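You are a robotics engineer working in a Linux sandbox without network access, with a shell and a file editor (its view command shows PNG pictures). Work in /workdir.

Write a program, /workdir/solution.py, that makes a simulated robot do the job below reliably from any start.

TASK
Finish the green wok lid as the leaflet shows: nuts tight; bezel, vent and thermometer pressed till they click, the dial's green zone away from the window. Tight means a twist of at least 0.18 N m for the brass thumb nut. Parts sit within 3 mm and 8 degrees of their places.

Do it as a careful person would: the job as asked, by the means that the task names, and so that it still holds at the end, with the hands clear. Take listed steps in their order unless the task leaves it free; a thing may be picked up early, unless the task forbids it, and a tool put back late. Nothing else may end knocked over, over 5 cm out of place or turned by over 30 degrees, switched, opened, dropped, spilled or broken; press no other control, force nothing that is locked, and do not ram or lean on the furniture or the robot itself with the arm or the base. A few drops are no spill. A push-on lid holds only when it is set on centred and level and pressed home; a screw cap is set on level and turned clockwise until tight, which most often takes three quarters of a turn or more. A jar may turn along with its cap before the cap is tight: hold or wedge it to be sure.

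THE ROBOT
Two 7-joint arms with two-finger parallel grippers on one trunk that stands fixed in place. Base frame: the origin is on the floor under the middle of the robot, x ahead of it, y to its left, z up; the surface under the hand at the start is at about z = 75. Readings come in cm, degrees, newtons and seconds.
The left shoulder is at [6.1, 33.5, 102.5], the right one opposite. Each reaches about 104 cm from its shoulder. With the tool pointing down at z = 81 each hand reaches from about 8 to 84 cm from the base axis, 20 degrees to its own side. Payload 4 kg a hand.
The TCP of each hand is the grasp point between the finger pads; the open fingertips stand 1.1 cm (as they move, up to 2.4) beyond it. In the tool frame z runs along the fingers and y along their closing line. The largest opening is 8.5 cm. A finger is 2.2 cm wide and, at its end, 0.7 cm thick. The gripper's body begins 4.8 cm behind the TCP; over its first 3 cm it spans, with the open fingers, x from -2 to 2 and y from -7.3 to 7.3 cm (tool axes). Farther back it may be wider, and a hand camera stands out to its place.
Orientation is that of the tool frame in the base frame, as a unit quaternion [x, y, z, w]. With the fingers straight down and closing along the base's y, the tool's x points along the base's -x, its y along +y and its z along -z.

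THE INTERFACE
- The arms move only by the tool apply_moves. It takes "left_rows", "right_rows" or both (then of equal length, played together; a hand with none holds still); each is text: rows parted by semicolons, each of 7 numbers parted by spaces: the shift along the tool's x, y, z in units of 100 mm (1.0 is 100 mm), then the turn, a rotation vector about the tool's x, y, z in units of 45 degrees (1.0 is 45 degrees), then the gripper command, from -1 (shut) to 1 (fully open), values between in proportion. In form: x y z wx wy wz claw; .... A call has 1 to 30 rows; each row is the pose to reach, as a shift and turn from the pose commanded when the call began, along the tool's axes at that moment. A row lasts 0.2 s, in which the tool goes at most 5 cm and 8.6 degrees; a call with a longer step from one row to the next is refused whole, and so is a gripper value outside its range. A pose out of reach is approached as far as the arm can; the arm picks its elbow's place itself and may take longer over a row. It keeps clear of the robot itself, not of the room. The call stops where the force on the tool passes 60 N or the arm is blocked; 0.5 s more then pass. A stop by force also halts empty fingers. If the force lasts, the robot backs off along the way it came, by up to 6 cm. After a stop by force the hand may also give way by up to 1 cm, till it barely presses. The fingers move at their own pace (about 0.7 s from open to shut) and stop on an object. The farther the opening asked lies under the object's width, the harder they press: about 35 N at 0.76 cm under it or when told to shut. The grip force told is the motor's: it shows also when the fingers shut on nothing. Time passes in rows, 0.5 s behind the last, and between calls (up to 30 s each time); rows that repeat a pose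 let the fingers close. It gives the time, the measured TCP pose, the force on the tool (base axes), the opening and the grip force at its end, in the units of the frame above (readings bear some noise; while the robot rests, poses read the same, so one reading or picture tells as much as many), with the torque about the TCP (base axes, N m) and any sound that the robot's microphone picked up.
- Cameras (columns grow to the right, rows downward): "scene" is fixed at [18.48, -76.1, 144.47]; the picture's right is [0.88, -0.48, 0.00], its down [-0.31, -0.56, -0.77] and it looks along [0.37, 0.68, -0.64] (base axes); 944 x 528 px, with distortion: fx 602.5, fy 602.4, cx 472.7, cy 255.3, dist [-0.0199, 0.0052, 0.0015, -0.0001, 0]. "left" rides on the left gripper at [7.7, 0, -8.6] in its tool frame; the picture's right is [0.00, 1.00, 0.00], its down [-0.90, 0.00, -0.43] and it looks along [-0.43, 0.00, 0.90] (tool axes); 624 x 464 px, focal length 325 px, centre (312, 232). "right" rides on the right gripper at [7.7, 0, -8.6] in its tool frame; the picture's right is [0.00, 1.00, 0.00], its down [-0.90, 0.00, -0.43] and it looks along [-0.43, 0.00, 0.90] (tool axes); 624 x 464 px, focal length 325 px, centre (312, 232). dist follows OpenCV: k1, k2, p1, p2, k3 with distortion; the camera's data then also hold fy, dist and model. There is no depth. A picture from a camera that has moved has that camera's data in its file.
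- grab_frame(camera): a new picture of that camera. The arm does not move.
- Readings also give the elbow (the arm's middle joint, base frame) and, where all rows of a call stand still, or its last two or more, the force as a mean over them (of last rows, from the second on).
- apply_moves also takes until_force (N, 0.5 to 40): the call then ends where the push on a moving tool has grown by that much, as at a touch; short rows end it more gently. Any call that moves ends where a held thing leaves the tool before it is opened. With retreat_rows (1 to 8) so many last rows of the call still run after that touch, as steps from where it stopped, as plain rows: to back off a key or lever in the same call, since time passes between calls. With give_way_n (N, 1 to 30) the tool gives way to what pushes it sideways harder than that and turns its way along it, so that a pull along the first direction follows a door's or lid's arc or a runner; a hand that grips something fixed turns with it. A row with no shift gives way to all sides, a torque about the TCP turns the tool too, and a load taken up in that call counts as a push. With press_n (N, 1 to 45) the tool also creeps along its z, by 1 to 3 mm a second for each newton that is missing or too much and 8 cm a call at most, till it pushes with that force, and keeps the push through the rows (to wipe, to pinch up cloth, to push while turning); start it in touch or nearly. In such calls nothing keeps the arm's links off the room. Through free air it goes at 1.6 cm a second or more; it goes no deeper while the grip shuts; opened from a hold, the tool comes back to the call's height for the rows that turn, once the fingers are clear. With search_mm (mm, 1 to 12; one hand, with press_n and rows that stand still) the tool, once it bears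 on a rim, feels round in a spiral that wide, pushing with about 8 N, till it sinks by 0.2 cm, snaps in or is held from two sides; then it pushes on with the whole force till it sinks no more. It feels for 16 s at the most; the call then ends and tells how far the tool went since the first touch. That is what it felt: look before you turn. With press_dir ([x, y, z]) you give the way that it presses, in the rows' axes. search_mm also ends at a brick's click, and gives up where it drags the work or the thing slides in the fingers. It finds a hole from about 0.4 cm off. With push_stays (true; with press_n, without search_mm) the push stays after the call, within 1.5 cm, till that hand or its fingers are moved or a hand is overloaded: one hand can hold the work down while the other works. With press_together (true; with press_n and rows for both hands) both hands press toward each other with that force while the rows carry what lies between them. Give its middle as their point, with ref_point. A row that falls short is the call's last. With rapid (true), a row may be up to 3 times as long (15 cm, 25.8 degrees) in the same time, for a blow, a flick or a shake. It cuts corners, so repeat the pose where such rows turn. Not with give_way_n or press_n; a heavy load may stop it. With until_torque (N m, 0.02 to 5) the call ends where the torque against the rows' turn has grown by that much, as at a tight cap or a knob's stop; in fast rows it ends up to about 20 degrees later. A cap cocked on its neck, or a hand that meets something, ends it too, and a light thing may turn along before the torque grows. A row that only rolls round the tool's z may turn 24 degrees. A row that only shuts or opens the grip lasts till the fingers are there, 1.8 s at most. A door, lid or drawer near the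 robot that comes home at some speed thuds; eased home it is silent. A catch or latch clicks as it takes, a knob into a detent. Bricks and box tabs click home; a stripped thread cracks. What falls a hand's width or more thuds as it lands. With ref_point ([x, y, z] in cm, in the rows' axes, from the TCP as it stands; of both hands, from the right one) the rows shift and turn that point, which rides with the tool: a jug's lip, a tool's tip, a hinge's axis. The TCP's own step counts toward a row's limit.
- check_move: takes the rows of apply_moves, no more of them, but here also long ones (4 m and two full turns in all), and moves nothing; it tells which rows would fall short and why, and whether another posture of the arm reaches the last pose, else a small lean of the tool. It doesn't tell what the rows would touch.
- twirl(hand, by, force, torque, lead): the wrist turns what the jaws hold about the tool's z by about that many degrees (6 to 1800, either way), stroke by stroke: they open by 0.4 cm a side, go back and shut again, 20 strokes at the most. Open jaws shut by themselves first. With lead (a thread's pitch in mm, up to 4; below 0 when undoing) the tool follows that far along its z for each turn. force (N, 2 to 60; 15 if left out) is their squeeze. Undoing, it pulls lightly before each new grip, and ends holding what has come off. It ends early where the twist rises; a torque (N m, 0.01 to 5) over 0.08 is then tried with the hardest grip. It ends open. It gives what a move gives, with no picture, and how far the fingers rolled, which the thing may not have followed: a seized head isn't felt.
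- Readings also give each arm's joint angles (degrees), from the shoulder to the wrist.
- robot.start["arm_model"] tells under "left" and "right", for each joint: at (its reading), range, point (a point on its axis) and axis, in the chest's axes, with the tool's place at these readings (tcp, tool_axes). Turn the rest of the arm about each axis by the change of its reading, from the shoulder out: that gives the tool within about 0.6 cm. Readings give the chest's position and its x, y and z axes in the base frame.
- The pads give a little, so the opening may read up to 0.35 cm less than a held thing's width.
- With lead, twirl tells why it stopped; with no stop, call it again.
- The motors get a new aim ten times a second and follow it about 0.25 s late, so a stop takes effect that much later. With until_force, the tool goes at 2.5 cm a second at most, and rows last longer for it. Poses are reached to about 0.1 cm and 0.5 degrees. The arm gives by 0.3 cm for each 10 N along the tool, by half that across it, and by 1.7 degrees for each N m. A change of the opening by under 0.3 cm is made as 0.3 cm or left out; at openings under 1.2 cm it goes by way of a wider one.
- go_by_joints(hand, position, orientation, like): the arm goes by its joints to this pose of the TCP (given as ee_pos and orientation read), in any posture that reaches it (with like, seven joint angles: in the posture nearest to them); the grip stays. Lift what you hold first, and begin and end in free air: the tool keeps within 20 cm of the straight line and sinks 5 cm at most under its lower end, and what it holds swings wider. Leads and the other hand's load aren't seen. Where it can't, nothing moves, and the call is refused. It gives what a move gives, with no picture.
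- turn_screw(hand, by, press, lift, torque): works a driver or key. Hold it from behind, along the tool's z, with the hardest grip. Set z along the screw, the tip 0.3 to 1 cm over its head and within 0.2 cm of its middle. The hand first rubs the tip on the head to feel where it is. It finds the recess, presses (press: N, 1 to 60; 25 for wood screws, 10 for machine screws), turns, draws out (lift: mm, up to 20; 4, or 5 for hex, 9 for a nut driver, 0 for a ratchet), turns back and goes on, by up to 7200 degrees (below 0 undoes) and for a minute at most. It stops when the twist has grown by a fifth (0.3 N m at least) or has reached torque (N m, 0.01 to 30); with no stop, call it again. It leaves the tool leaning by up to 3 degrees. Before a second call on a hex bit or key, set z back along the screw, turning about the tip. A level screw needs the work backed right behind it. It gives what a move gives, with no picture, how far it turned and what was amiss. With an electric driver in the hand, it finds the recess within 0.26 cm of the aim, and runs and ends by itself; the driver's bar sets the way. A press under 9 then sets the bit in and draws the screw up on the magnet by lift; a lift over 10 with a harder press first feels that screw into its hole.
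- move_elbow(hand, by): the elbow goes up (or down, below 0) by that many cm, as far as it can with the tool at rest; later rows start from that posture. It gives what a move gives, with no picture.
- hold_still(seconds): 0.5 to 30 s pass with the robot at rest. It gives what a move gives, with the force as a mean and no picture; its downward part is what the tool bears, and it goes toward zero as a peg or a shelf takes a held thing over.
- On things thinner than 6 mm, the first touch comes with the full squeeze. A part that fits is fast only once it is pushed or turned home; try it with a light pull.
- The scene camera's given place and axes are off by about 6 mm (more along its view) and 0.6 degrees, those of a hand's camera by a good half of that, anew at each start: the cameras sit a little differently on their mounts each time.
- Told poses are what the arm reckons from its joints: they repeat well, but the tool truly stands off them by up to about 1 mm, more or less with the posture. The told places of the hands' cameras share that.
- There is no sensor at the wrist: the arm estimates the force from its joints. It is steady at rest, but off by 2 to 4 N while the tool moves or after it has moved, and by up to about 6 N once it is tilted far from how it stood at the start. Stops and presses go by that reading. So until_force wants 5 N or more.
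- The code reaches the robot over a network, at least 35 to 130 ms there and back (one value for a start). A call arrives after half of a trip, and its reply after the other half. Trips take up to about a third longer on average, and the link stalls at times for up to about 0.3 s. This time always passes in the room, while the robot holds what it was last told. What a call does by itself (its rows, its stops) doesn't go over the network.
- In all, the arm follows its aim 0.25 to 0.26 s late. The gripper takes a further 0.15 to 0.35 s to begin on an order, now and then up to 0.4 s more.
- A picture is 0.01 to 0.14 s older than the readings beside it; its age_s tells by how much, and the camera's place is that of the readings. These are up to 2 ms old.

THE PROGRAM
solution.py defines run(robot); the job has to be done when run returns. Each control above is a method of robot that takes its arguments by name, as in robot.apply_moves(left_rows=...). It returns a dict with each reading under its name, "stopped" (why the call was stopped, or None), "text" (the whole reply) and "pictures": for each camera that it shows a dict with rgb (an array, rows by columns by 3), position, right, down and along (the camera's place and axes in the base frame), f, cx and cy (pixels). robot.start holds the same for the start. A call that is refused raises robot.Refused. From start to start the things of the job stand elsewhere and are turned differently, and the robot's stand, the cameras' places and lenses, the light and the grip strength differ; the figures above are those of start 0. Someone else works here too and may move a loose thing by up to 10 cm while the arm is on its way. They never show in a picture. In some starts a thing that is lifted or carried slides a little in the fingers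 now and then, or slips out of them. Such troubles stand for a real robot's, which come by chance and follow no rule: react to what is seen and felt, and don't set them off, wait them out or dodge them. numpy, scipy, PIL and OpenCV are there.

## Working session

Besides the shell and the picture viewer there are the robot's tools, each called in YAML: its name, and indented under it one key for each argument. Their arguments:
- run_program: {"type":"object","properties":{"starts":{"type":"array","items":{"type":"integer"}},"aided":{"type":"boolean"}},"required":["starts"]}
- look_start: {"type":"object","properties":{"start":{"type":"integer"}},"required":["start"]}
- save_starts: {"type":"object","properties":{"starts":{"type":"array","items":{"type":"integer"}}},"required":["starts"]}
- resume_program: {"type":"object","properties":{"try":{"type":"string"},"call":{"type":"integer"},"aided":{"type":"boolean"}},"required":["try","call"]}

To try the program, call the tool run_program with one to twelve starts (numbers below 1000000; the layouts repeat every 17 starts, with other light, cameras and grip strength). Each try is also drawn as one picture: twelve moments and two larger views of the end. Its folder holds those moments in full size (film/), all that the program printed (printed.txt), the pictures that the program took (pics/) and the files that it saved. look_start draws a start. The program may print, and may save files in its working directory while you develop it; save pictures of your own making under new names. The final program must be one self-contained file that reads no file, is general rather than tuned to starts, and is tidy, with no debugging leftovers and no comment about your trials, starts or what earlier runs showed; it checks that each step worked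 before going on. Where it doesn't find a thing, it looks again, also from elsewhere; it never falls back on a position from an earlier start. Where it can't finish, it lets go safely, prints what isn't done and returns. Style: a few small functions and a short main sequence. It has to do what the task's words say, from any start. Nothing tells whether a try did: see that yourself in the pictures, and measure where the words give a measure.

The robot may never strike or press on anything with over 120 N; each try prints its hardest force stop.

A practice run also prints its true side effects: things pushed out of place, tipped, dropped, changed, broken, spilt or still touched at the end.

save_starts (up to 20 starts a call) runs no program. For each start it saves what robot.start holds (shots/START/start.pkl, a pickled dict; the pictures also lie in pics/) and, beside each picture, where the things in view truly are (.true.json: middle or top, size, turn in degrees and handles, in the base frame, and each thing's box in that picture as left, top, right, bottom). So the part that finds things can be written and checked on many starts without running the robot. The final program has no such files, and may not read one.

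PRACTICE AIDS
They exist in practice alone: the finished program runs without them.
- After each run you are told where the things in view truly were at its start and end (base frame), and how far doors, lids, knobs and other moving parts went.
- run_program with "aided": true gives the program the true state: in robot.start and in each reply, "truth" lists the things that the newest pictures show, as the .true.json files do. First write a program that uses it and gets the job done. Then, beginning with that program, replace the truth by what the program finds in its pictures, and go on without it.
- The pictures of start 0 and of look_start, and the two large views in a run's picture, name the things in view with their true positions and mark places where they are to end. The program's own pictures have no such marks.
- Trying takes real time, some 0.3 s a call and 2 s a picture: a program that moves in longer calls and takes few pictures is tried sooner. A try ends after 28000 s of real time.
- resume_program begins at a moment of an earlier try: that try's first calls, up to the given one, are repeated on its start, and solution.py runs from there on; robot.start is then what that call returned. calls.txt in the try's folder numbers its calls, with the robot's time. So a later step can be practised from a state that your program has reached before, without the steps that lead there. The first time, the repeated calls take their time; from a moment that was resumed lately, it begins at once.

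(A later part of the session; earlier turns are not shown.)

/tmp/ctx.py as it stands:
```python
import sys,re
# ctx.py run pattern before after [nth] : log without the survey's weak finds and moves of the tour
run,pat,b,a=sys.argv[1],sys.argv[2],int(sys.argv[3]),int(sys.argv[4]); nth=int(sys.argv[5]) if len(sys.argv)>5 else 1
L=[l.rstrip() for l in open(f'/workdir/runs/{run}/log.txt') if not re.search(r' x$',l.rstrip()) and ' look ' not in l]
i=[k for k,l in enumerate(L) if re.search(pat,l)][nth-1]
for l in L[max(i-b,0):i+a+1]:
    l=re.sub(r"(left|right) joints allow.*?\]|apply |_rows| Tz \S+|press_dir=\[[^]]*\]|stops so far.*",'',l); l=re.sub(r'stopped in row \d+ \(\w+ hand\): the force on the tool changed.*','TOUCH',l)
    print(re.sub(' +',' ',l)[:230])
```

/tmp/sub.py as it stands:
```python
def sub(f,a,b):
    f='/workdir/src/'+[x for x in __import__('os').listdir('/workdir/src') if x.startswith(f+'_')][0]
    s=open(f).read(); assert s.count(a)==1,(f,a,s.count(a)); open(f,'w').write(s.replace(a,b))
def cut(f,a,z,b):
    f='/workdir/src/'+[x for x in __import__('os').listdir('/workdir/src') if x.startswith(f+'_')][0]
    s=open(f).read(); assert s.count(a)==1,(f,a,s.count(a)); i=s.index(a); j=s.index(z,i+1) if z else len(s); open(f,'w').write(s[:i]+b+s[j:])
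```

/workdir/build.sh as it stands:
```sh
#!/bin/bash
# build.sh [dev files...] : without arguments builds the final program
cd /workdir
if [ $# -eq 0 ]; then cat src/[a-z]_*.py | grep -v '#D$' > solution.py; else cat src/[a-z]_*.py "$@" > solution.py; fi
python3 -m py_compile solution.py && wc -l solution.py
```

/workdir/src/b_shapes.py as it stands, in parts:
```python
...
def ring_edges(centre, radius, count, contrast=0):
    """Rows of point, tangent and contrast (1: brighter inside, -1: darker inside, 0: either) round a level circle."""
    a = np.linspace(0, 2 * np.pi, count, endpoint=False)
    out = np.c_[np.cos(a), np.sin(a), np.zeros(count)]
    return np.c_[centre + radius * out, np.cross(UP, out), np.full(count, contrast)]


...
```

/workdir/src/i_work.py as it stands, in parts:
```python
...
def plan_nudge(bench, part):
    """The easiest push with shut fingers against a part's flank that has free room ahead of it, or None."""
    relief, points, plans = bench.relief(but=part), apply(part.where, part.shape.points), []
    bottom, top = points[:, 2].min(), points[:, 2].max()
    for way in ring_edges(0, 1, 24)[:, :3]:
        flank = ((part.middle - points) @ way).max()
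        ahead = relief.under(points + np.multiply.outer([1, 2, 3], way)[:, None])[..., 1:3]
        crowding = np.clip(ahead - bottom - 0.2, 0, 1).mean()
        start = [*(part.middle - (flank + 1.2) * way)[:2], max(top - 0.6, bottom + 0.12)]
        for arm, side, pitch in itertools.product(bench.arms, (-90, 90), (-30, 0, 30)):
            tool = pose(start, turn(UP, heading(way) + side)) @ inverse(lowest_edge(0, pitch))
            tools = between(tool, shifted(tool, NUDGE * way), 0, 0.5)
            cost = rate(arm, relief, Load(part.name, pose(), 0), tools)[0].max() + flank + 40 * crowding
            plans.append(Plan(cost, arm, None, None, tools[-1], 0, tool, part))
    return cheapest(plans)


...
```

resume_program:
  try: "018_start95"
  call: 144
  aided: true

```text
start 95: the program ran to its end; ended at 719 s after 118 calls; force stops 0; side effects: none; picture: runs/022_start95/film.png
truly, at the start (base frame, cm): green wok lid middle [60.8, -12.0, 80.5], turned 180.0 degrees; orange window seal middle [53.4, 17.8, 77.0], turned -81.0 degrees; window pane middle [61.6, 17.9, 77.0], turned -100.0 degrees; heat shield middle [70.8, -36.5, 76.3], turned -90.0 degrees; beech lid bar middle [60.5, -45.0, 75.8], turned 113.0 degrees; white heat washer middle [45.9, -34.2, 75.4], turned -69.0 degrees; black lid post middle [41.9, -40.7, 76.4], turned -42.0 degrees; white heat washer middle [31.0, -26.5, 75.4], turned -2.0 degrees; black lid post middle [53.6, -30.8, 76.4], turned -72.0 degrees; window bezel middle [72.3, 10.5, 76.3], turned 66.0 degrees; black vent grommet middle [42.9, 1.7, 75.7], turned -157.0 degrees; red steam valve middle [46.0, 19.4, 76.0], turned 107.0 degrees; lid thermometer middle [80.2, 24.7, 76.8], turned -128.0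 degrees; brass thumb nut middle [41.8, -23.9, 75.7], turned -163.0 degrees; brass thumb nut middle [40.8, -47.5, 75.7], turned -73.0 degrees; eye nut middle [51.3, 39.4, 77.0], turned -90.0 degrees
truly, at the end (base frame, cm): green wok lid middle [60.8, -12.0, 80.5], turned 180.0 degrees; window pane middle [60.8, -6.4, 80.2], turned -120.0 degrees; heat shield middle [70.8, -36.5, 76.3], turned -90.0 degrees; beech lid bar middle [60.5, -45.0, 75.8], turned 113.0 degrees; white heat washer middle [45.9, -34.2, 75.4], turned -69.0 degrees; black lid post middle [41.9, -40.7, 76.4], turned -42.0 degrees; white heat washer middle [31.0, -26.5, 75.4], turned -2.0 degrees; black lid post middle [53.6, -30.8, 76.4], turned -72.0 degrees; window bezel middle [60.9, -6.4, 80.2], turned 46.0 degrees; black vent grommet middle [42.9, 1.7, 75.7], turned -157.0 degrees; red steam valve middle [46.0, 19.4, 76.0], turned 107.0 degrees; lid thermometer middle [57.9, -17.3, 80.4], turned 146.0 degrees; brass thumb nut middle [41.8, -23.9, 75.7], turned -163.0 degrees; brass thumb nut middle [40.8, -47.5, 75.7], turned -73.0 degrees; eye nut middle [51.3, 53.0, 77.0], turned -90.0 degrees; eye nut middle [51.3, 46.2, 77.0], turned -90.0 degrees
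thermometer: the thermometer is not to be seen
thermometer: the thermometer is not where it seemed to be
thermometer: the thermometer is not where it seemed to be
thermometer: the thermometer is not to be seen
RESULT False
```

```bash
cd /workdir; for r in 019_start85 020_start97 021_start92 022_start95; do echo "=== $r"; grep -E "SETBACK|scrutinised|===== fetch|FAILED|DONE|nudge|route|in place|after |sighted|^    (bar|shield|thermo).* [^x]*$" runs/$r/log.txt | grep -v ' x$' | cut -c1-190 | tail -32; done; python3 /tmp/ctx.py 021_start92 "did not get the shield" 10 0;  python3 /tmp/ctx.py 021_start92 "^nudge" 0 8
```

```text
=== 019_start85
    thermometer 1.38 [45.07  8.26 74.92] ax[-0.01 -0.  ] h-43.3 sure 
    bar 1.09 [ 58.61 -16.79  75.48] ax[0.01 0.01] h138.7  
in place? met 0.15 colour -0.03 [-0.    0.56  0.28] ax[ -0.75 -39.74] h-0.2 170 [0.08 0.13 0.09 0.11 0.09 0.08 0.08 0.06]
scrutinised bar 0.95 [ 58.7  -16.81  75.49] ax[0.01 0.01] h138.3 tilt 0 False
nudge right cost 14.6 [ 58.7  -16.81  75.49] ax[0.01 0.01] h138.3 [ 64.42 -22.53  78.89] [ 61.95 -20.05  78.89]
SETBACK bar the bar could not be taken as it lay
    bar 1.60 [ 55.91 -15.79  74.99] ax[-0.    0.02] h137.8 sure 
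    thermometer 1.35 [45.1   8.25 74.93] ax[0.   0.02] h-43.3 sure 
===== fetch bar right cost 20.7 from [ 55.91 -15.79  74.99] ax[-0.    0.02] h137.8 held [-1.77  0.    4.41] ax[-28.65   0.  ] h-0.0 leans 30 30
sighted 1.57 [-0.06  0.02 -0.01] [ 55.85 -15.78  74.98] ax[ 0.04 -0.03] h137.7
route seat cost 3.8 drop 0.00 lean 30
after lower: left 2.48 lateral [0.04 0.06]
after search: left -0.16 lateral [-0.11  0.16]
in place? met 0.42 colour 0.71 [ 0.03 -0.03 -0.03] ax[-0.22 -1.29] h-0.1 170 [0.42 0.26 0.12 0.15 0.07 0.04 0.02 0.08]
DONE bar
=== 020_start97
    shield 1.87 [ 75.79 -21.5   76.19] ax[-0.    0.01] h90.1 sure 
    bar 1.63 [ 65.46 -18.05  74.99] ax[0.01 0.01] h81.0 sure 
in place? met 0.11 colour -0.03 [0.   1.14 0.45] ax[  0.42 -37.34] h-46.5 170 [ 0.03  0.01  0.01 -0.    0.    0.    0.01 -0.  ]
SETBACK thermometer the thermometer is not to be seen
    shield 1.82 [ 75.78 -21.46  76.19] ax[-0.  0.] h90.0 sure 
    bar 1.76 [ 65.46 -17.97  74.99] ax[0.02 0.02] h80.9 sure 
    thermometer 0.89 [62.1  26.46 77.8 ] ax[-41.84  39.15] h-133.1  
in place? met 0.10 colour -0.07 [-0.    1.14  0.45] ax[  1.01 -37.29] h-43.5 170 [ 0.03  0.01  0.01 -0.    0.    0.    0.02  0.01]
scrutinised thermometer 0.96 [62.03 26.42 77.81] ax[-42.55  38.38] h-132.1 tilt 90 False
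===== fetch thermometer left cost 161.1 from [62.03 26.42 77.81] ax[-42.55  38.38] h-132.1 held [-2.26  0.    4.  ] ax[43.89 -0.  ] h-90.0 leans 40 50
sighted 1.48 [ 0.12 -0.1  -0.  ] [62.14 26.32 77.81] ax[-42.73  38.16] h-112.6
===== fetch thermometer left cost 161.2 from [62.14 26.32 77.81] ax[-42.73  38.16] h-112.6 held [-2.26  0.    4.  ] ax[43.89  0.  ] h-5.2 leans 41 50
sighted 1.49 [-0.01  0.03  0.02] [62.14 26.35 77.83] ax[-42.77  38.09] h-107.3
route hole cost 7.0 drop 0.00 lean 50
after lower: left 0.05 lateral [ 0.02 -0.  ]
in place? met 0.83 colour 0.62 [-0.05  0.06  1.78] ax[ 5.98 -7.15] h-97.8 90 [0.13 0.14 0.14 0.13 0.14 0.14 0.16 0.12]
===== fetch thermometer left cost 2.5 from [68.   10.47 78.81] ax[ 5.66 -7.2 ] h-99.9 held [-0.51  0.    5.01] ax[9.95 0.  ] h68.0 leans 3 10
sighted 1.03 [ 0.03  0.06 -0.03] [68.03 10.53 78.78] ax[ 5.02 -7.57] h-100.0
route seat cost 1.7 drop 0.00 lean 10
after lower: left 1.17 lateral [-0.12  0.04]
after push: left -0.20 True
in place? met 0.87 colour 0.58 [ 0.    0.03 -0.1 ] ax[-0.34 -0.02] h1.3 10 [0.87 0.86 0.79 0.27 0.29 0.23 0.12 0.12]
DONE thermometer
=== 021_start92
    bar 1.74 [ 68.03 -19.49  74.99] ax[0.02 0.02] h87.5 sure 
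    shield 1.63 [52.67  0.94 80.21] ax[-0.    0.03] h90.5  
    thermometer 1.41 [68.57  8.71 74.99] ax[0.   0.02] h-66.0 sure 
scrutinised shield 1.67 [52.72  0.94 80.15] ax[ 0.02 -0.03] h90.6 tilt 0 False
===== fetch shield right cost 2.5 from [52.72  0.94 80.15] ax[ 0.02 -0.03] h90.6 held [ 0.   -0.    2.42] ax[0. 0.] h-0.0 leans 0 0
sighted 1.72 [-0.03  0.01  0.  ] [52.7   0.95 80.15] ax[ 0.02 -0.01] h90.5
SETBACK shield the fingers did not get the shield
    bar 1.75 [ 68.04 -19.49  74.98] ax[-0.    0.01] h87.5 sure 
    thermometer 1.26 [68.64  8.69 75.03] ax[-0. -0.] h-66.0 sure 
    shield 1.06 [51.9   0.96 80.19] ax[-0.    0.01] h90.3  
in place? met 0.34 colour 0.06 [-0.01 -0.11 -0.1 ] ax[-0.03 36.86] h-0.1 357 [0.15 0.14 0.12 0.12 0.13 0.17 0.12 0.22]
scrutinised shield 1.45 [52.1   0.94 80.09] ax[-22.6   -0.58] h91.3 tilt 23 False
nudge left cost 12.2 [52.1   0.94 80.09] ax[-22.6   -0.58] h91.3 [49.11  0.94 82.84] [52.61  0.94 82.84]
SETBACK shield the shield could not be taken as it lay
    bar 1.70 [ 68.04 -19.48  75.  ] ax[-0.  0.] h87.4 sure 
    thermometer 1.46 [68.61  8.73 75.02] ax[ 0.   -0.01] h-65.8 sure 
    shield 1.20 [51.92  0.94 80.19] ax[-0.    0.01] h91.4  
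scrutinised shield 1.45 [52.07  0.93 80.09] ax[-22.22  -0.67] h91.7 tilt 23 False
nudge left cost 12.4 [52.07  0.93 80.09] ax[-22.22  -0.67] h91.7 [49.04  0.93 82.83] [52.54  0.93 82.83]
SETBACK shield the shield could not be taken as it lay
    bar 1.70 [ 68.05 -19.48  74.97] ax[0.02 0.01] h87.4 sure 
    thermometer 1.45 [68.64  8.73 75.04] ax[-0.    0.01] h-65.7 sure 
    shield 1.05 [52.07  0.95 80.19] ax[-0.01  0.01] h90.2  
in place? met 0.35 colour 0.06 [ 0.   -0.08 -0.1 ] ax[-0.08 36.59] h0.0 357 [0.13 0.14 0.13 0.13 0.12 0.18 0.11 0.22]
scrutinised shield 1.48 [52.08  0.95 80.13] ax[-22.29  -0.61] h91.6 tilt 23 False
nudge left cost 11.3 [52.08  0.95 80.13] ax[-22.29  -0.61] h91.6 [49.06  0.94 82.87] [52.56  0.94 82.87]
SETBACK shield the shield could not be taken as it lay
    bar 1.75 [ 68.06 -19.47  74.98] ax[0.   0.02] h87.5 sure 
    shield 1.69 [52.11  0.92 80.21] ax[-0.    0.04] h91.5  
    thermometer 1.31 [68.58  8.69 75.03] ax[-0. -0.] h-65.9 sure 
=== 022_start95
    shield 1.78 [ 70.88 -36.2   76.19] ax[-0.   -0.02] h90.1 sure 
    bar 1.64 [ 60.56 -44.85  74.99] ax[-0. -0.] h112.6 sure 
in place? met 0.25 colour 0.02 [0.82 0.8  0.36] ax[-27.02 -25.7 ] h-25.5 170 [0.11 0.11 0.1  0.1  0.09 0.08 0.08 0.07]
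SETBACK thermometer the thermometer is not to be seen
    shield 1.75 [ 70.84 -36.23  76.2 ] ax[-0.   -0.01] h89.9 sure 
    bar 1.58 [ 60.52 -44.8   75.  ] ax[0.01 0.  ] h112.7 sure 
    thermometer 0.82 [56.84 -7.61 80.92] ax[43.91 10.54] h118.8  
in place? met 0.24 colour -0.05 [0.84 0.81 0.37] ax[-27.12 -25.65] h-25.8 170 [0.11 0.1  0.09 0.09 0.08 0.08 0.07 0.06]
scrutinised thermometer 0.43 [58.72 -4.19 84.92] ax[ 17.83 -12.63] h10.4 tilt 158 False
SETBACK thermometer the thermometer is not where it seemed to be
    shield 1.59 [ 70.81 -36.24  76.19] ax[-0.   -0.01] h90.0 sure 
    bar 1.50 [ 60.52 -44.81  75.  ] ax[ 0.   -0.01] h112.7 sure 
    thermometer 0.95 [ 56.46 -17.95  79.62] ax[40.66 19.61] h137.6  
in place? met 0.25 colour -0.06 [0.85 0.81 0.36] ax[-27.28 -25.8 ] h-24.5 170 [0.11 0.09 0.09 0.08 0.07 0.07 0.07 0.05]
scrutinised thermometer 0.51 [ 60.15 -18.77  81.59] ax[-35.39  45.06] h38.1 tilt 90 False
SETBACK thermometer the thermometer is not where it seemed to be
    shield 1.70 [ 70.86 -36.23  76.19] ax[ 0.   -0.01] h90.1 sure 
    bar 1.65 [ 60.58 -44.86  75.01] ax[ 0. -0.] h112.6 sure 
in place? met 0.24 colour -0.06 [0.83 0.81 0.36] ax[-27.06 -25.64] h-25.5 170 [0.11 0.1  0.09 0.08 0.07 0.07 0.06 0.06]
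SETBACK thermometer the thermometer is not to be seen
    bar 1.60 [ 60.55 -44.79  75.  ] ax[0. 0.] h112.7 sure 
    shield 1.55 [ 70.89 -36.22  76.2 ] ax[-0.   -0.01] h89.9 sure 
in place? met 0.25 colour -0.05 [0.83 0.82 0.36] ax[-26.6  -25.99] h-23.4 170 [0.11 0.09 0.1  0.09 0.09 0.08 0.07 0.05]
===== fetch shield right cost 2.5 from [52.72 0.94 80.15] ax[ 0.02 -0.03] h90.6 held [ 0. -0. 2.42] ax[0. 0.] h-0.0 leans 0 0
 #23 t364 right=4 [52.75 0.94 87.01] F [-1. -1. -0.] w4.40/0 q [ 14 54 -47 70 39 72 30] | 
sighted 1.72 [-0.03 0.01 0. ] [52.7 0.95 80.15] ax[ 0.02 -0.01] h90.5
 #25 t366 right=4 [52.7 0.93 84.53] F [-1. -1. -1.] w4.40/0 q [ 14 55 -46 73 40 68 28] | 
 #26 t368 right=7 until_force=7 [52.69 0.92 82.57] F [-1. -2. -1.] w4.40/0 q [ 14 56 -45 74 40 65 28] | 
 #27 t370 right=1 [52.74 0.94 82.74] F [-1. -2. -1.] w2.60/0 q [ 14 56 -45 74 40 66 28] | stopped in row 1 (right hand): the held thing left the tool; the commanded pose is now the measured one stopped in row 1 (right hand): the h
 #28 t370 right=1 [52.74 0.93 82.72] F [-1. -2. -1.] w4.40/0 q [ 14 56 -45 74 40 66 28] | 
 #29 t372 right=3 until_force=7 [52.76 0.98 82.1 ] F [-2. -1. -0.] w4.40/0 q [ 14 57 -45 74 41 65 28] | 
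 #30 t373 right=1 [52.71 0.99 82.2 ] F [-3. -2. 1.] w2.64/1 q [ 14 57 -45 74 40 65 28] | 
 #31 t374 right=1 [52.71 0.98 82.08] F [-0. -1. -1.] w4.44/0 q [ 14 57 -45 74 40 65 28] | 
SETBACK shield the fingers did not get the shield
nudge left cost 12.2 [52.1 0.94 80.09] ax[-22.6 -0.58] h91.3 [49.11 0.94 82.84] [52.61 0.94 82.84]
 #59 t468 right=19 [ 43.97 -53.48 98.17] F [-0. -2. -2.] w8.48/0 q [-46 22 -25 94 10 66 -10] | 
 #60 t474 left=19 [49.14 0.93 86.78] F [-1. -1. -0.] w0.00/27 q [ 10 52 -54 81 43 69 22] | 
 #61 t475 left=4 [49.11 0.95 84.35] F [-1. 0. -1.] w0.00/26 q [ 9 54 -53 82 45 66 20] | 
 #62 t477 left=6 until_force=7 [49.11 0.95 82.81] F [-2. 0. -0.] w0.00/27 q [ 10 55 -52 83 46 65 19] | 
 #63 t480 left=12 until_force=7 [52.6 0.95 82.87] F [-2. -1. -1.] w0.00/27 q [ 10 58 -52 76 46 67 25] | 
 #64 t481 left=3 [52.61 0.89 86.89] F [-1. 0. -1.] w0.00/26 q [ 10 55 -53 74 43 72 26] | 
SETBACK shield the shield could not be taken as it lay
 #65 t485 left=20 [44.22 53.62 98.05] F [-1. -1. -0.] w0.00/26 q [-52 24 -34 93 15 68 -14] | 
```

```bash
cd /workdir; cat > /tmp/e2.py <<'E'
exec(open('/tmp/sub.py').read())
sub('i',"""    bottom, top = points[:, 2].min(), points[:, 2].max()
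    for way in ring_edges(0, 1, 24)[:, :3]:
        flank = ((part.middle - points) @ way).max()
""","""    bottom = points[:, 2].min()
    for way in ring_edges(0, 1, 24)[:, :3]:
        behind = (part.middle - points) @ way
        flank, top = behind.max(), points[behind > behind.max() - 0.6, 2].max()
""")
E
python3 /tmp/e2.py; ./build.sh dev/head.py
```

```text
1740 solution.py
```

run_program:
  starts: [102,103,104,105,106,107,108,109,110,111,112,113]

```text
start 102: the program crashed; ended at 18 s after 4 calls; force stops 0; side effects: none; picture: runs/023_start102/film.png
truly, at the start (base frame, cm): green wok lid middle [67.8, -6.0, 80.5], turned -88.0 degrees; orange window seal middle [57.8, 23.8, 77.0], turned -87.0 degrees; window pane middle [65.9, 23.3, 77.0], turned -90.0 degrees; heat shield middle [75.8, -31.5, 76.3], turned -90.0 degrees; beech lid bar middle [62.8, -36.2, 75.8], turned 125.0 degrees; white heat washer middle [52.8, -27.4, 75.4], turned 1.0 degrees; black lid post middle [42.7, -25.4, 76.4], turned 10.0 degrees; white heat washer middle [49.8, -3.5, 75.4], turned -142.0 degrees; black lid post middle [47.7, -43.6, 76.4], turned 78.0 degrees; window bezel middle [63.9, 33.5, 75.6], turned 136.0 degrees; black vent grommet middle [86.7, 28.9, 75.7], turned 127.0 degrees; red steam valve middle [60.6, 7.8, 76.0], turned 119.0 degrees; lid thermometer middle [45.1, 8.2, 76.8], turned -43.0 degrees; brass thumb nut middle [53.6, -39.9, 75.7], turned 85.0 degrees; brass thumb nut middle [70.3, -24.7, 75.7], turned 132.0 degrees; eye nut middle [56.3, 44.4, 77.0], turned -90.0 degrees
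truly, at the end (base frame, cm): green wok lid middle [67.8, -6.0, 80.5], turned -88.0 degrees; orange window seal middle [57.8, 23.8, 77.0], turned -87.0 degrees; heat shield middle [75.8, -31.5, 76.3], turned -90.0 degrees; beech lid bar middle [62.8, -36.2, 75.8], turned 125.0 degrees; white heat washer middle [52.8, -27.4, 75.4], turned 1.0 degrees; black lid post middle [42.7, -25.4, 76.4], turned 10.0 degrees; white heat washer middle [49.8, -3.5, 75.4], turned -142.0 degrees; black lid post middle [47.7, -43.6, 76.4], turned 78.0 degrees; window bezel middle [63.9, 33.5, 75.6], turned 136.0 degrees; black vent grommet middle [86.7, 28.9, 75.7], turned 127.0 degrees; lid thermometer middle [45.1, 8.2, 76.8], turned -43.0 degrees; brass thumb nut middle [53.6, -39.9, 75.7], turned 85.0 degrees; brass thumb nut middle [70.3, -24.7, 75.7], turned 132.0 degrees; eye nut middle [56.3, 44.4, 77.0], turned -90.0 degrees; eye nut middle [56.3, 51.2, 77.0], turned -90.0 degrees; green grip end middle [63.3, 44.4, 76.5], turned -90.0 degrees
Traceback (most recent call last):
  File "solution.py", line 1740, in run
    _run(Proxy(robot))
    ~~~~^^^^^^^^^^^^^^
  File "solution.py", line 1697, in run
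    if not mount(bench, step):
           ~~~~~^^^^^^^^^^^^^
  File "solution.py", line 1665, in mount
    if move(bench, step):
       ~~~~^^^^^^^^^^^^^
  File "solution.py", line 1648, in take_stock
    bench.survey()
    ~~~~~~~~~~~~^^
  File "solution.py", line 1199, in survey
    views, last_seen, angles = self.tour(), [], range(0, 360, 10)
                               ~~~~~~~~~^^
  File "solution.py", line 1194, in tour
    views.append(arm.look())
                 ~~~~~~~~^^
  File "solution.py", line 1735, in look
    pickle.dump(dict(call=self.robot.n, side=self.side, tool=v.tool, mount=v.mount, opening=v.opening, f=v.focal, c=v.centre, load=self.load and (self.load.name, self.load.held), truth=getattr(self.robot, 'last', None)), VIEWS); VIEWS.flush()
    ~~~~~~~~~~~^^^^^^^^^^^^^^^^^^^^^^^^^^^^^^^^^^^^^^^^^^^^^^^^^^^^^^^^^^^^^^^^^^^^^^^^^^^^^^^^^^^^^^^^^^^^^^^^^^^^^^^^^^^^^^^^^^^^^^^^^^^^^^^^^^^^^^^^^^^^^^^^^^^^^^^^^^^^^^^^^^^^^^^^^^^^^^^^^^^^^^^^^^^^^^^^^^^^^^^^^^^^^^^^^^^^
AttributeError: Can't get local object 'Proxy.__getattr__.<locals>.f'

start 103: the program crashed; ended at 19 s after 4 calls; force stops 0; side effects: none; picture: runs/023_start103/film.png
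truly, at the start (base frame, cm): green wok lid middle [60.4, -10.0, 80.5], turned -89.0 degrees; orange window seal middle [53.4, 17.9, 77.0], turned -91.0 degrees; window pane middle [60.2, 18.4, 77.0], turned -96.0 degrees; heat shield middle [70.8, -36.5, 76.3], turned -90.0 degrees; beech lid bar middle [61.7, -33.9, 75.8], turned -81.0 degrees; white heat washer middle [86.3, -39.9, 75.4], turned 138.0 degrees; black lid post middle [46.1, -42.8, 76.4], turned -68.0 degrees; white heat washer middle [41.4, -24.1, 75.4], turned 15.0 degrees; black lid post middle [55.1, -42.7, 76.4], turned -56.0 degrees; window bezel middle [85.2, 13.5, 75.6], turned -19.0 degrees; black vent grommet middle [51.8, 11.4, 76.5], turned -84.0 degrees; red steam valve middle [66.9, 14.8, 76.8], turned 87.0 degrees; lid thermometer middle [41.9, 24.3, 76.8], turned -144.0 degrees; brass thumb nut middle [51.1, -31.0, 75.7], turned 172.0 degrees; brass thumb nut middle [71.9, -47.9, 75.7], turned 104.0 degrees; eye nut middle [51.3, 39.4, 77.0], turned -90.0 degrees
truly, at the end (base frame, cm): green wok lid middle [60.4, -10.0, 80.5], turned -89.0 degrees; orange window seal middle [53.4, 17.9, 77.0], turned -91.0 degrees; window pane middle [60.2, 18.4, 77.0], turned -96.0 degrees; heat shield middle [70.8, -36.5, 76.3], turned -90.0 degrees; beech lid bar middle [61.7, -33.9, 75.8], turned -81.0 degrees; white heat washer middle [86.3, -39.9, 75.4], turned 138.0 degrees; black lid post middle [46.1, -42.8, 76.4], turned -68.0 degrees; white heat washer middle [41.4, -24.1, 75.4], turned 15.0 degrees; black lid post middle [55.1, -42.7, 76.4], turned -56.0 degrees; black vent grommet middle [51.8, 11.4, 76.5], turned -84.0 degrees; red steam valve middle [66.9, 14.8, 76.8],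 turned 87.0 degrees; lid thermometer middle [41.9, 24.3, 76.8], turned -144.0 degrees; brass thumb nut middle [51.1, -31.0, 75.7], turned 172.0 degrees; brass thumb nut middle [71.9, -47.9, 75.7], turned 104.0 degrees; eye nut middle [51.3, 39.4, 77.0], turned -90.0 degrees; eye nut middle [51.3, 46.2, 77.0], turned -90.0 degrees
Traceback (most recent call last):
  File "solution.py", line 1740, in run
    _run(Proxy(robot))
    ~~~~^^^^^^^^^^^^^^
  File "solution.py", line 1697, in run
    if not mount(bench, step):
           ~~~~~^^^^^^^^^^^^^
  File "solution.py", line 1665, in mount
    if move(bench, step):
       ~~~~^^^^^^^^^^^^^
  File "solution.py", line 1648, in take_stock
    bench.survey()
    ~~~~~~~~~~~~^^
  File "solution.py", line 1199, in survey
    views, last_seen, angles = self.tour(), [], range(0, 360, 10)
                               ~~~~~~~~~^^
  File "solution.py", line 1194, in tour
    views.append(arm.look())
                 ~~~~~~~~^^
  File "solution.py", line 1735, in look
    pickle.dump(dict(call=self.robot.n, side=self.side, tool=v.tool, mount=v.mount, opening=v.opening, f=v.focal, c=v.centre, load=self.load and (self.load.name, self.load.held), truth=getattr(self.robot, 'last', None)), VIEWS); VIEWS.flush()
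    ~~~~~~~~~~~^^^^^^^^^^^^^^^^^^^^^^^^^^^^^^^^^^^^^^^^^^^^^^^^^^^^^^^^^^^^^^^^^^^^^^^^^^^^^^^^^^^^^^^^^^^^^^^^^^^^^^^^^^^^^^^^^^^^^^^^^^^^^^^^^^^^^^^^^^^^^^^^^^^^^^^^^^^^^^^^^^^^^^^^^^^^^^^^^^^^^^^^^^^^^^^^^^^^^^^^^^^^^^^^^^^^
AttributeError: Can't get local object 'Proxy.__getattr__.<locals>.f'

start 104: the program crashed; ended at 18 s after 4 calls; force stops 0; side effects: none; picture: runs/023_start104/film.png
truly, at the start (base frame, cm): green wok lid middle [67.2, 2.7, 80.5], turned -85.0 degrees; orange window seal middle [58.1, 33.3, 77.0], turned -90.0 degrees; window pane middle [65.7, 33.7, 77.0], turned -94.0 degrees; heat shield middle [75.8, -21.5, 76.3], turned -90.0 degrees; beech lid bar middle [64.7, -17.3, 75.8], turned -1.0 degrees; white heat washer middle [61.7, -30.9, 75.4], turned -173.0 degrees; black lid post middle [51.9, -34.5, 76.4], turned 35.0 degrees; white heat washer middle [74.8, -36.9, 75.4], turned 40.0 degrees; black lid post middle [59.4, -37.7, 76.4], turned -51.0 degrees; window bezel middle [77.2, 24.0, 76.2], turned 93.0 degrees; black vent grommet middle [47.4, 1.3, 75.7], turned -5.0 degrees; red steam valve middle [59.8, 42.6, 76.0], turned 88.0 degrees; lid thermometer middle [62.4, 26.9, 77.6], turned -167.0 degrees; brass thumb nut middle [81.7, -29.3, 75.7], turned 92.0 degrees; brass thumb nut middle [42.6, -23.8, 75.7], turned 68.0 degrees
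truly, at the end (base frame, cm): green wok lid middle [67.2, 2.7, 80.5], turned -85.0 degrees; orange window seal middle [58.1, 33.3, 77.0], turned -90.0 degrees; window pane middle [65.7, 33.7, 77.0], turned -94.0 degrees; white heat washer middle [61.7, -30.9, 75.4], turned -173.0 degrees; black lid post middle [51.9, -34.5, 76.4], turned 35.0 degrees; black lid post middle [59.4, -37.7, 76.4], turned -51.0 degrees; window bezel middle [77.2, 24.0, 76.2], turned 93.0 degrees; black vent grommet middle [47.4, 1.3, 75.7], turned -5.0 degrees; red steam valve middle [59.8, 42.6, 76.0], turned 88.0 degrees; lid thermometer middle [62.4, 26.9, 77.6], turned -167.0 degrees; brass thumb nut middle [42.6, -23.8, 75.7], turned 68.0 degrees; eye nut middle [56.3, 54.4, 77.0], turned -90.0 degrees; green grip end middle [63.3, 54.4, 76.5], turned -90.0 degrees; eye nut middle [56.3, 61.2, 77.0], turned -90.0 degrees; green long grip middle [70.8, 54.4, 78.1], turned -90.0 degrees; black grip end middle [63.3, 61.2, 76.5], turned -90.0 degrees
Traceback (most recent call last):
  File "solution.py", line 1740, in run
    _run(Proxy(robot))
    ~~~~^^^^^^^^^^^^^^
  File "solution.py", line 1697, in run
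    if not mount(bench, step):
           ~~~~~^^^^^^^^^^^^^
  File "solution.py", line 1665, in mount
    if move(bench, step):
       ~~~~^^^^^^^^^^^^^
  File "solution.py", line 1648, in take_stock
    bench.survey()
    ~~~~~~~~~~~~^^
  File "solution.py", line 1199, in survey
    views, last_seen, angles = self.tour(), [], range(0, 360, 10)
                               ~~~~~~~~~^^
  File "solution.py", line 1194, in tour
    views.append(arm.look())
                 ~~~~~~~~^^
  File "solution.py", line 1735, in look
    pickle.dump(dict(call=self.robot.n, side=self.side, tool=v.tool, mount=v.mount, opening=v.opening, f=v.focal, c=v.centre, load=self.load and (self.load.name, self.load.held), truth=getattr(self.robot, 'last', None)), VIEWS); VIEWS.flush()
    ~~~~~~~~~~~^^^^^^^^^^^^^^^^^^^^^^^^^^^^^^^^^^^^^^^^^^^^^^^^^^^^^^^^^^^^^^^^^^^^^^^^^^^^^^^^^^^^^^^^^^^^^^^^^^^^^^^^^^^^^^^^^^^^^^^^^^^^^^^^^^^^^^^^^^^^^^^^^^^^^^^^^^^^^^^^^^^^^^^^^^^^^^^^^^^^^^^^^^^^^^^^^^^^^^^^^^^^^^^^^^^^
AttributeError: Can't get local object 'Proxy.__getattr__.<locals>.f'

start 105: the program crashed; ended at 19 s after 4 calls; force stops 0; side effects: none; picture: runs/023_start105/film.png
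truly, at the start (base frame, cm): green wok lid middle [69.6, -7.7, 80.5], turned -89.0 degrees; orange window seal middle [63.1, 23.3, 77.0], turned -90.0 degrees; window pane middle [70.9, 23.3, 77.0], turned -90.0 degrees; heat shield middle [80.8, -31.5, 76.3], turned -90.0 degrees; beech lid bar middle [75.2, -35.0, 75.8], turned -83.0 degrees; white heat washer middle [50.5, -2.1, 75.4], turned -153.0 degrees; black lid post middle [49.5, -17.5, 76.4], turned -24.0 degrees; white heat washer middle [62.4, -36.6, 75.4], turned -2.0 degrees; black lid post middle [48.6, -25.4, 76.4], turned -51.0 degrees; window bezel middle [61.4, 31.6, 75.6], turned -110.0 degrees; black vent grommet middle [79.3, 31.1, 75.7], turned 37.0 degrees; red steam valve middle [72.8, 15.9, 76.8], turned -76.0 degrees; lid thermometer middle [43.3, 3.4, 76.8], turned -150.0 degrees; brass thumb nut middle [63.4, -49.4, 75.7], turned 170.0 degrees; brass thumb nut middle [69.1, -29.5, 75.7], turned 28.0 degrees; eye nut middle [61.3, 44.4, 77.0], turned -90.0 degrees
truly, at the end (base frame, cm): green wok lid middle [69.6, -7.7, 80.5], turned -89.0 degrees; orange window seal middle [63.1, 23.3, 77.0], turned -90.0 degrees; window pane middle [70.9, 23.3, 77.0], turned -90.0 degrees; heat shield middle [80.8, -31.5, 76.3], turned -90.0 degrees; beech lid bar middle [75.2, -35.0, 75.8], turned -83.0 degrees; white heat washer middle [50.5, -2.1, 75.4], turned -153.0 degrees; black lid post middle [49.5, -17.5, 76.4], turned -24.0 degrees; white heat washer middle [62.4, -36.6, 75.4], turned -2.0 degrees; black lid post middle [48.6, -25.4, 76.4], turned -51.0 degrees; window bezel middle [61.4, 31.6, 75.6], turned -110.0 degrees; black vent grommet middle [79.3, 31.1, 75.7], turned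 37.0 degrees; lid thermometer middle [43.3, 3.4, 76.8], turned -150.0 degrees; brass thumb nut middle [63.4, -49.4, 75.7], turned 170.0 degrees; brass thumb nut middle [69.1, -29.5, 75.7], turned 28.0 degrees; eye nut middle [61.3, 44.4, 77.0], turned -90.0 degrees; eye nut middle [61.3, 51.2, 77.0], turned -90.0 degrees
Traceback (most recent call last):
  File "solution.py", line 1740, in run
    _run(Proxy(robot))
    ~~~~^^^^^^^^^^^^^^
  File "solution.py", line 1697, in run
    if not mount(bench, step):
           ~~~~~^^^^^^^^^^^^^
  File "solution.py", line 1665, in mount
    if move(bench, step):
       ~~~~^^^^^^^^^^^^^
  File "solution.py", line 1648, in take_stock
    bench.survey()
    ~~~~~~~~~~~~^^
  File "solution.py", line 1199, in survey
    views, last_seen, angles = self.tour(), [], range(0, 360, 10)
                               ~~~~~~~~~^^
  File "solution.py", line 1194, in tour
    views.append(arm.look())
                 ~~~~~~~~^^
  File "solution.py", line 1735, in look
    pickle.dump(dict(call=self.robot.n, side=self.side, tool=v.tool, mount=v.mount, opening=v.opening, f=v.focal, c=v.centre, load=self.load and (self.load.name, self.load.held), truth=getattr(self.robot, 'last', None)), VIEWS); VIEWS.flush()
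    ~~~~~~~~~~~^^^^^^^^^^^^^^^^^^^^^^^^^^^^^^^^^^^^^^^^^^^^^^^^^^^^^^^^^^^^^^^^^^^^^^^^^^^^^^^^^^^^^^^^^^^^^^^^^^^^^^^^^^^^^^^^^^^^^^^^^^^^^^^^^^^^^^^^^^^^^^^^^^^^^^^^^^^^^^^^^^^^^^^^^^^^^^^^^^^^^^^^^^^^^^^^^^^^^^^^^^^^^^^^^^^^
AttributeError: Can't get local object 'Proxy.__getattr__.<locals>.f'

start 106: the program crashed; ended at 19 s after 4 calls; force stops 0; side effects: none; picture: runs/023_start106/film.png
truly, at the start (base frame, cm): green wok lid middle [66.2, 1.5, 80.5], turned -84.0 degrees; orange window seal middle [58.8, 28.6, 77.0], turned -92.0 degrees; window pane middle [66.1, 28.4, 77.0], turned -96.0 degrees; heat shield middle [75.8, -26.5, 76.3], turned -90.0 degrees; beech lid bar middle [73.2, -39.2, 75.8], turned 156.0 degrees; white heat washer middle [67.5, -17.3, 75.4], turned 138.0 degrees; black lid post middle [43.5, -5.8, 76.4], turned -14.0 degrees; white heat washer middle [51.4, -20.8, 75.4], turned -126.0 degrees; black lid post middle [60.2, -22.2, 76.4], turned 50.0 degrees; window bezel middle [76.4, 24.6, 76.4], turned -94.0 degrees; black vent grommet middle [65.7, 36.4, 75.7], turned 120.0 degrees; red steam valve middle [58.0, 34.0, 76.0], turned -85.0 degrees; lid thermometer middle [83.1, 33.0, 76.8], turned -65.0 degrees; brass thumb nut middle [51.1, -41.4, 75.7], turned 142.0 degrees; brass thumb nut middle [53.9, -34.6, 75.7], turned 37.0 degrees; eye nut middle [56.3, 49.4, 77.0], turned -90.0 degrees
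truly, at the end (base frame, cm): green wok lid middle [66.2, 1.5, 80.5], turned -84.0 degrees; orange window seal middle [58.8, 28.6, 77.0], turned -92.0 degrees; window pane middle [66.1, 28.4, 77.0], turned -96.0 degrees; heat shield middle [75.8, -26.5, 76.3], turned -90.0 degrees; beech lid bar middle [73.2, -39.2, 75.8], turned 156.0 degrees; black lid post middle [43.5, -5.8, 76.4], turned -14.0 degrees; white heat washer middle [51.4, -20.8, 75.4], turned -126.0 degrees; black lid post middle [60.2, -22.2, 76.4], turned 50.0 degrees; window bezel middle [76.4, 24.6, 76.4], turned -94.0 degrees; black vent grommet middle [65.7, 36.4, 75.7], turned 120.0 degrees; red steam valve middle [58.0, 34.0, 76.0], turned -85.0 degrees; brass thumb nut middle [51.1, -41.4, 75.7], turned 142.0 degrees; brass thumb nut middle [53.9, -34.6, 75.7], turned 37.0 degrees; eye nut middle [56.3, 49.4, 77.0], turned -90.0 degrees; green grip end middle [63.3, 49.4, 76.5], turned -90.0 degrees; eye nut middle [56.3, 56.2, 77.0], turned -90.0 degrees
Traceback (most recent call last):
  File "solution.py", line 1740, in run
    _run(Proxy(robot))
    ~~~~^^^^^^^^^^^^^^
  File "solution.py", line 1697, in run
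    if not mount(bench, step):
           ~~~~~^^^^^^^^^^^^^
  File "solution.py", line 1665, in mount
    if move(bench, step):
       ~~~~^^^^^^^^^^^^^
  File "solution.py", line 1648, in take_stock
    bench.survey()
    ~~~~~~~~~~~~^^
  File "solution.py", line 1199, in survey
    views, last_seen, angles = self.tour(), [], range(0, 360, 10)
                               ~~~~~~~~~^^
  File "solution.py", line 1194, in tour
    views.append(arm.look())
                 ~~~~~~~~^^
  File "solution.py", line 1735, in look
    pickle.dump(dict(call=self.robot.n, side=self.side, tool=v.tool, mount=v.mount, opening=v.opening, f=v.focal, c=v.centre, load=self.load and (self.load.name, self.load.held), truth=getattr(self.robot, 'last', None)), VIEWS); VIEWS.flush()
    ~~~~~~~~~~~^^^^^^^^^^^^^^^^^^^^^^^^^^^^^^^^^^^^^^^^^^^^^^^^^^^^^^^^^^^^^^^^^^^^^^^^^^^^^^^^^^^^^^^^^^^^^^^^^^^^^^^^^^^^^^^^^^^^^^^^^^^^^^^^^^^^^^^^^^^^^^^^^^^^^^^^^^^^^^^^^^^^^^^^^^^^^^^^^^^^^^^^^^^^^^^^^^^^^^^^^^^^^^^^^^^^
AttributeError: Can't get local object 'Proxy.__getattr__.<locals>.f'

start 107: the program crashed; ended at 19 s after 4 calls; force stops 0; side effects: none; picture: runs/023_start107/film.png
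truly, at the start (base frame, cm): green wok lid middle [65.9, 7.3, 80.5], turned -92.0 degrees; orange window seal middle [58.1, 38.3, 77.0], turned -90.0 degrees; window pane middle [65.9, 38.3, 77.0], turned -90.0 degrees; heat shield middle [75.8, -16.5, 76.3], turned -90.0 degrees; beech lid bar middle [64.8, -17.9, 75.8], turned -90.0 degrees; white heat washer middle [49.7, -15.8, 75.4], turned 165.0 degrees; black lid post middle [48.0, 16.5, 76.4], turned -155.0 degrees; white heat washer middle [54.9, -20.0, 75.4], turned 71.0 degrees; black lid post middle [47.0, -4.6, 76.4], turned -10.0 degrees; window bezel middle [88.8, 40.2, 75.6], turned 168.0 degrees; black vent grommet middle [46.9, 24.1, 75.7], turned -114.0 degrees; red steam valve middle [51.0, 41.7, 76.0], turned -82.0 degrees; lid thermometer middle [75.3, 33.4, 77.6], turned 177.0 degrees; brass thumb nut middle [38.6, -25.2, 75.7], turned -132.0 degrees; brass thumb nut middle [62.8, -32.1, 75.7], turned -178.0 degrees; eye nut middle [56.3, 59.4, 77.0], turned -90.0 degrees
truly, at the end (base frame, cm): green wok lid middle [65.9, 7.3, 80.5], turned -92.0 degrees; orange window seal middle [58.1, 38.3, 77.0], turned -90.0 degrees; window pane middle [65.9, 38.3, 77.0], turned -90.0 degrees; heat shield middle [75.8, -16.5, 76.3], turned -90.0 degrees; beech lid bar middle [64.8, -17.9, 75.8], turned -90.0 degrees; white heat washer middle [49.7, -15.8, 75.4], turned 165.0 degrees; black lid post middle [48.0, 16.5, 76.4], turned -155.0 degrees; white heat washer middle [54.9, -20.0, 75.4], turned 71.0 degrees; black lid post middle [47.0, -4.6, 76.4], turned -10.0 degrees; window bezel middle [88.8, 40.2, 75.6], turned 168.0 degrees; black vent grommet middle [46.9, 24.1, 75.7], turned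 -114.0 degrees; red steam valve middle [51.0, 41.7, 76.0], turned -82.0 degrees; lid thermometer middle [75.3, 33.4, 77.6], turned 177.0 degrees; brass thumb nut middle [38.6, -25.2, 75.7], turned -132.0 degrees; brass thumb nut middle [62.8, -32.1, 75.7], turned -178.0 degrees; eye nut middle [56.3, 59.4, 77.0], turned -90.0 degrees
Traceback (most recent call last):
  File "solution.py", line 1740, in run
    _run(Proxy(robot))
    ~~~~^^^^^^^^^^^^^^
  File "solution.py", line 1697, in run
    if not mount(bench, step):
           ~~~~~^^^^^^^^^^^^^
  File "solution.py", line 1665, in mount
    if move(bench, step):
       ~~~~^^^^^^^^^^^^^
  File "solution.py", line 1648, in take_stock
    bench.survey()
    ~~~~~~~~~~~~^^
  File "solution.py", line 1199, in survey
    views, last_seen, angles = self.tour(), [], range(0, 360, 10)
                               ~~~~~~~~~^^
  File "solution.py", line 1194, in tour
    views.append(arm.look())
                 ~~~~~~~~^^
  File "solution.py", line 1735, in look
    pickle.dump(dict(call=self.robot.n, side=self.side, tool=v.tool, mount=v.mount, opening=v.opening, f=v.focal, c=v.centre, load=self.load and (self.load.name, self.load.held), truth=getattr(self.robot, 'last', None)), VIEWS); VIEWS.flush()
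    ~~~~~~~~~~~^^^^^^^^^^^^^^^^^^^^^^^^^^^^^^^^^^^^^^^^^^^^^^^^^^^^^^^^^^^^^^^^^^^^^^^^^^^^^^^^^^^^^^^^^^^^^^^^^^^^^^^^^^^^^^^^^^^^^^^^^^^^^^^^^^^^^^^^^^^^^^^^^^^^^^^^^^^^^^^^^^^^^^^^^^^^^^^^^^^^^^^^^^^^^^^^^^^^^^^^^^^^^^^^^^^^
AttributeError: Can't get local object 'Proxy.__getattr__.<locals>.f'

start 108: the program crashed; ended at 20 s after 4 calls; force stops 0; side effects: none; picture: runs/023_start108/film.png
truly, at the start (base frame, cm): green wok lid middle [50.7, 1.9, 80.5], turned -174.0 degrees; orange window seal middle [58.1, 33.3, 77.0], turned -90.0 degrees; window pane middle [66.2, 32.8, 77.0], turned -89.0 degrees; heat shield middle [75.8, -21.5, 76.3], turned -90.0 degrees; beech lid bar middle [78.0, -34.3, 75.8], turned 167.0 degrees; white heat washer middle [53.0, -23.0, 75.4], turned -7.0 degrees; black lid post middle [76.9, 14.0, 76.4], turned -155.0 degrees; white heat washer middle [84.4, -24.4, 75.4], turned -151.0 degrees; black lid post middle [75.8, -11.1, 76.4], turned 153.0 degrees; window bezel middle [75.1, 30.3, 76.4], turned 1.0 degrees; black vent grommet middle [64.8, 43.4, 75.7], turned -125.0 degrees; red steam valve middle [77.5, 3.8, 76.0], turned -55.0 degrees; lid thermometer middle [74.6, 42.3, 76.8], turned -13.0 degrees; brass thumb nut middle [68.1, -19.8, 75.7], turned -71.0 degrees; brass thumb nut middle [60.1, -19.6, 75.7], turned -34.0 degrees; eye nut middle [56.3, 54.4, 77.0], turned -90.0 degrees
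truly, at the end (base frame, cm): green wok lid middle [50.7, 1.9, 80.5], turned -174.0 degrees; orange window seal middle [58.1, 33.3, 77.0], turned -90.0 degrees; heat shield middle [75.8, -21.5, 76.3], turned -90.0 degrees; beech lid bar middle [78.0, -34.3, 75.8], turned 167.0 degrees; white heat washer middle [53.0, -23.0, 75.4], turned -7.0 degrees; white heat washer middle [84.4, -24.4, 75.4], turned -151.0 degrees; eye nut middle [56.3, 54.4, 77.0], turned -90.0 degrees; green grip end middle [63.3, 54.4, 76.5], turned -90.0 degrees; eye nut middle [56.3, 61.2, 77.0], turned -90.0 degrees; black grip end middle [63.3, 61.2, 76.5], turned -90.0 degrees; eye nut middle [56.3, 68.0, 77.0], turned -90.0 degrees
Traceback (most recent call last):
  File "solution.py", line 1740, in run
    _run(Proxy(robot))
    ~~~~^^^^^^^^^^^^^^
  File "solution.py", line 1697, in run
    if not mount(bench, step):
           ~~~~~^^^^^^^^^^^^^
  File "solution.py", line 1665, in mount
    if move(bench, step):
       ~~~~^^^^^^^^^^^^^
  File "solution.py", line 1648, in take_stock
    bench.survey()
    ~~~~~~~~~~~~^^
  File "solution.py", line 1199, in survey
    views, last_seen, angles = self.tour(), [], range(0, 360, 10)
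                               ~~~~~~~~~^^
  File "solution.py", line 1194, in tour
    views.append(arm.look())
                 ~~~~~~~~^^
  File "solution.py", line 1735, in look
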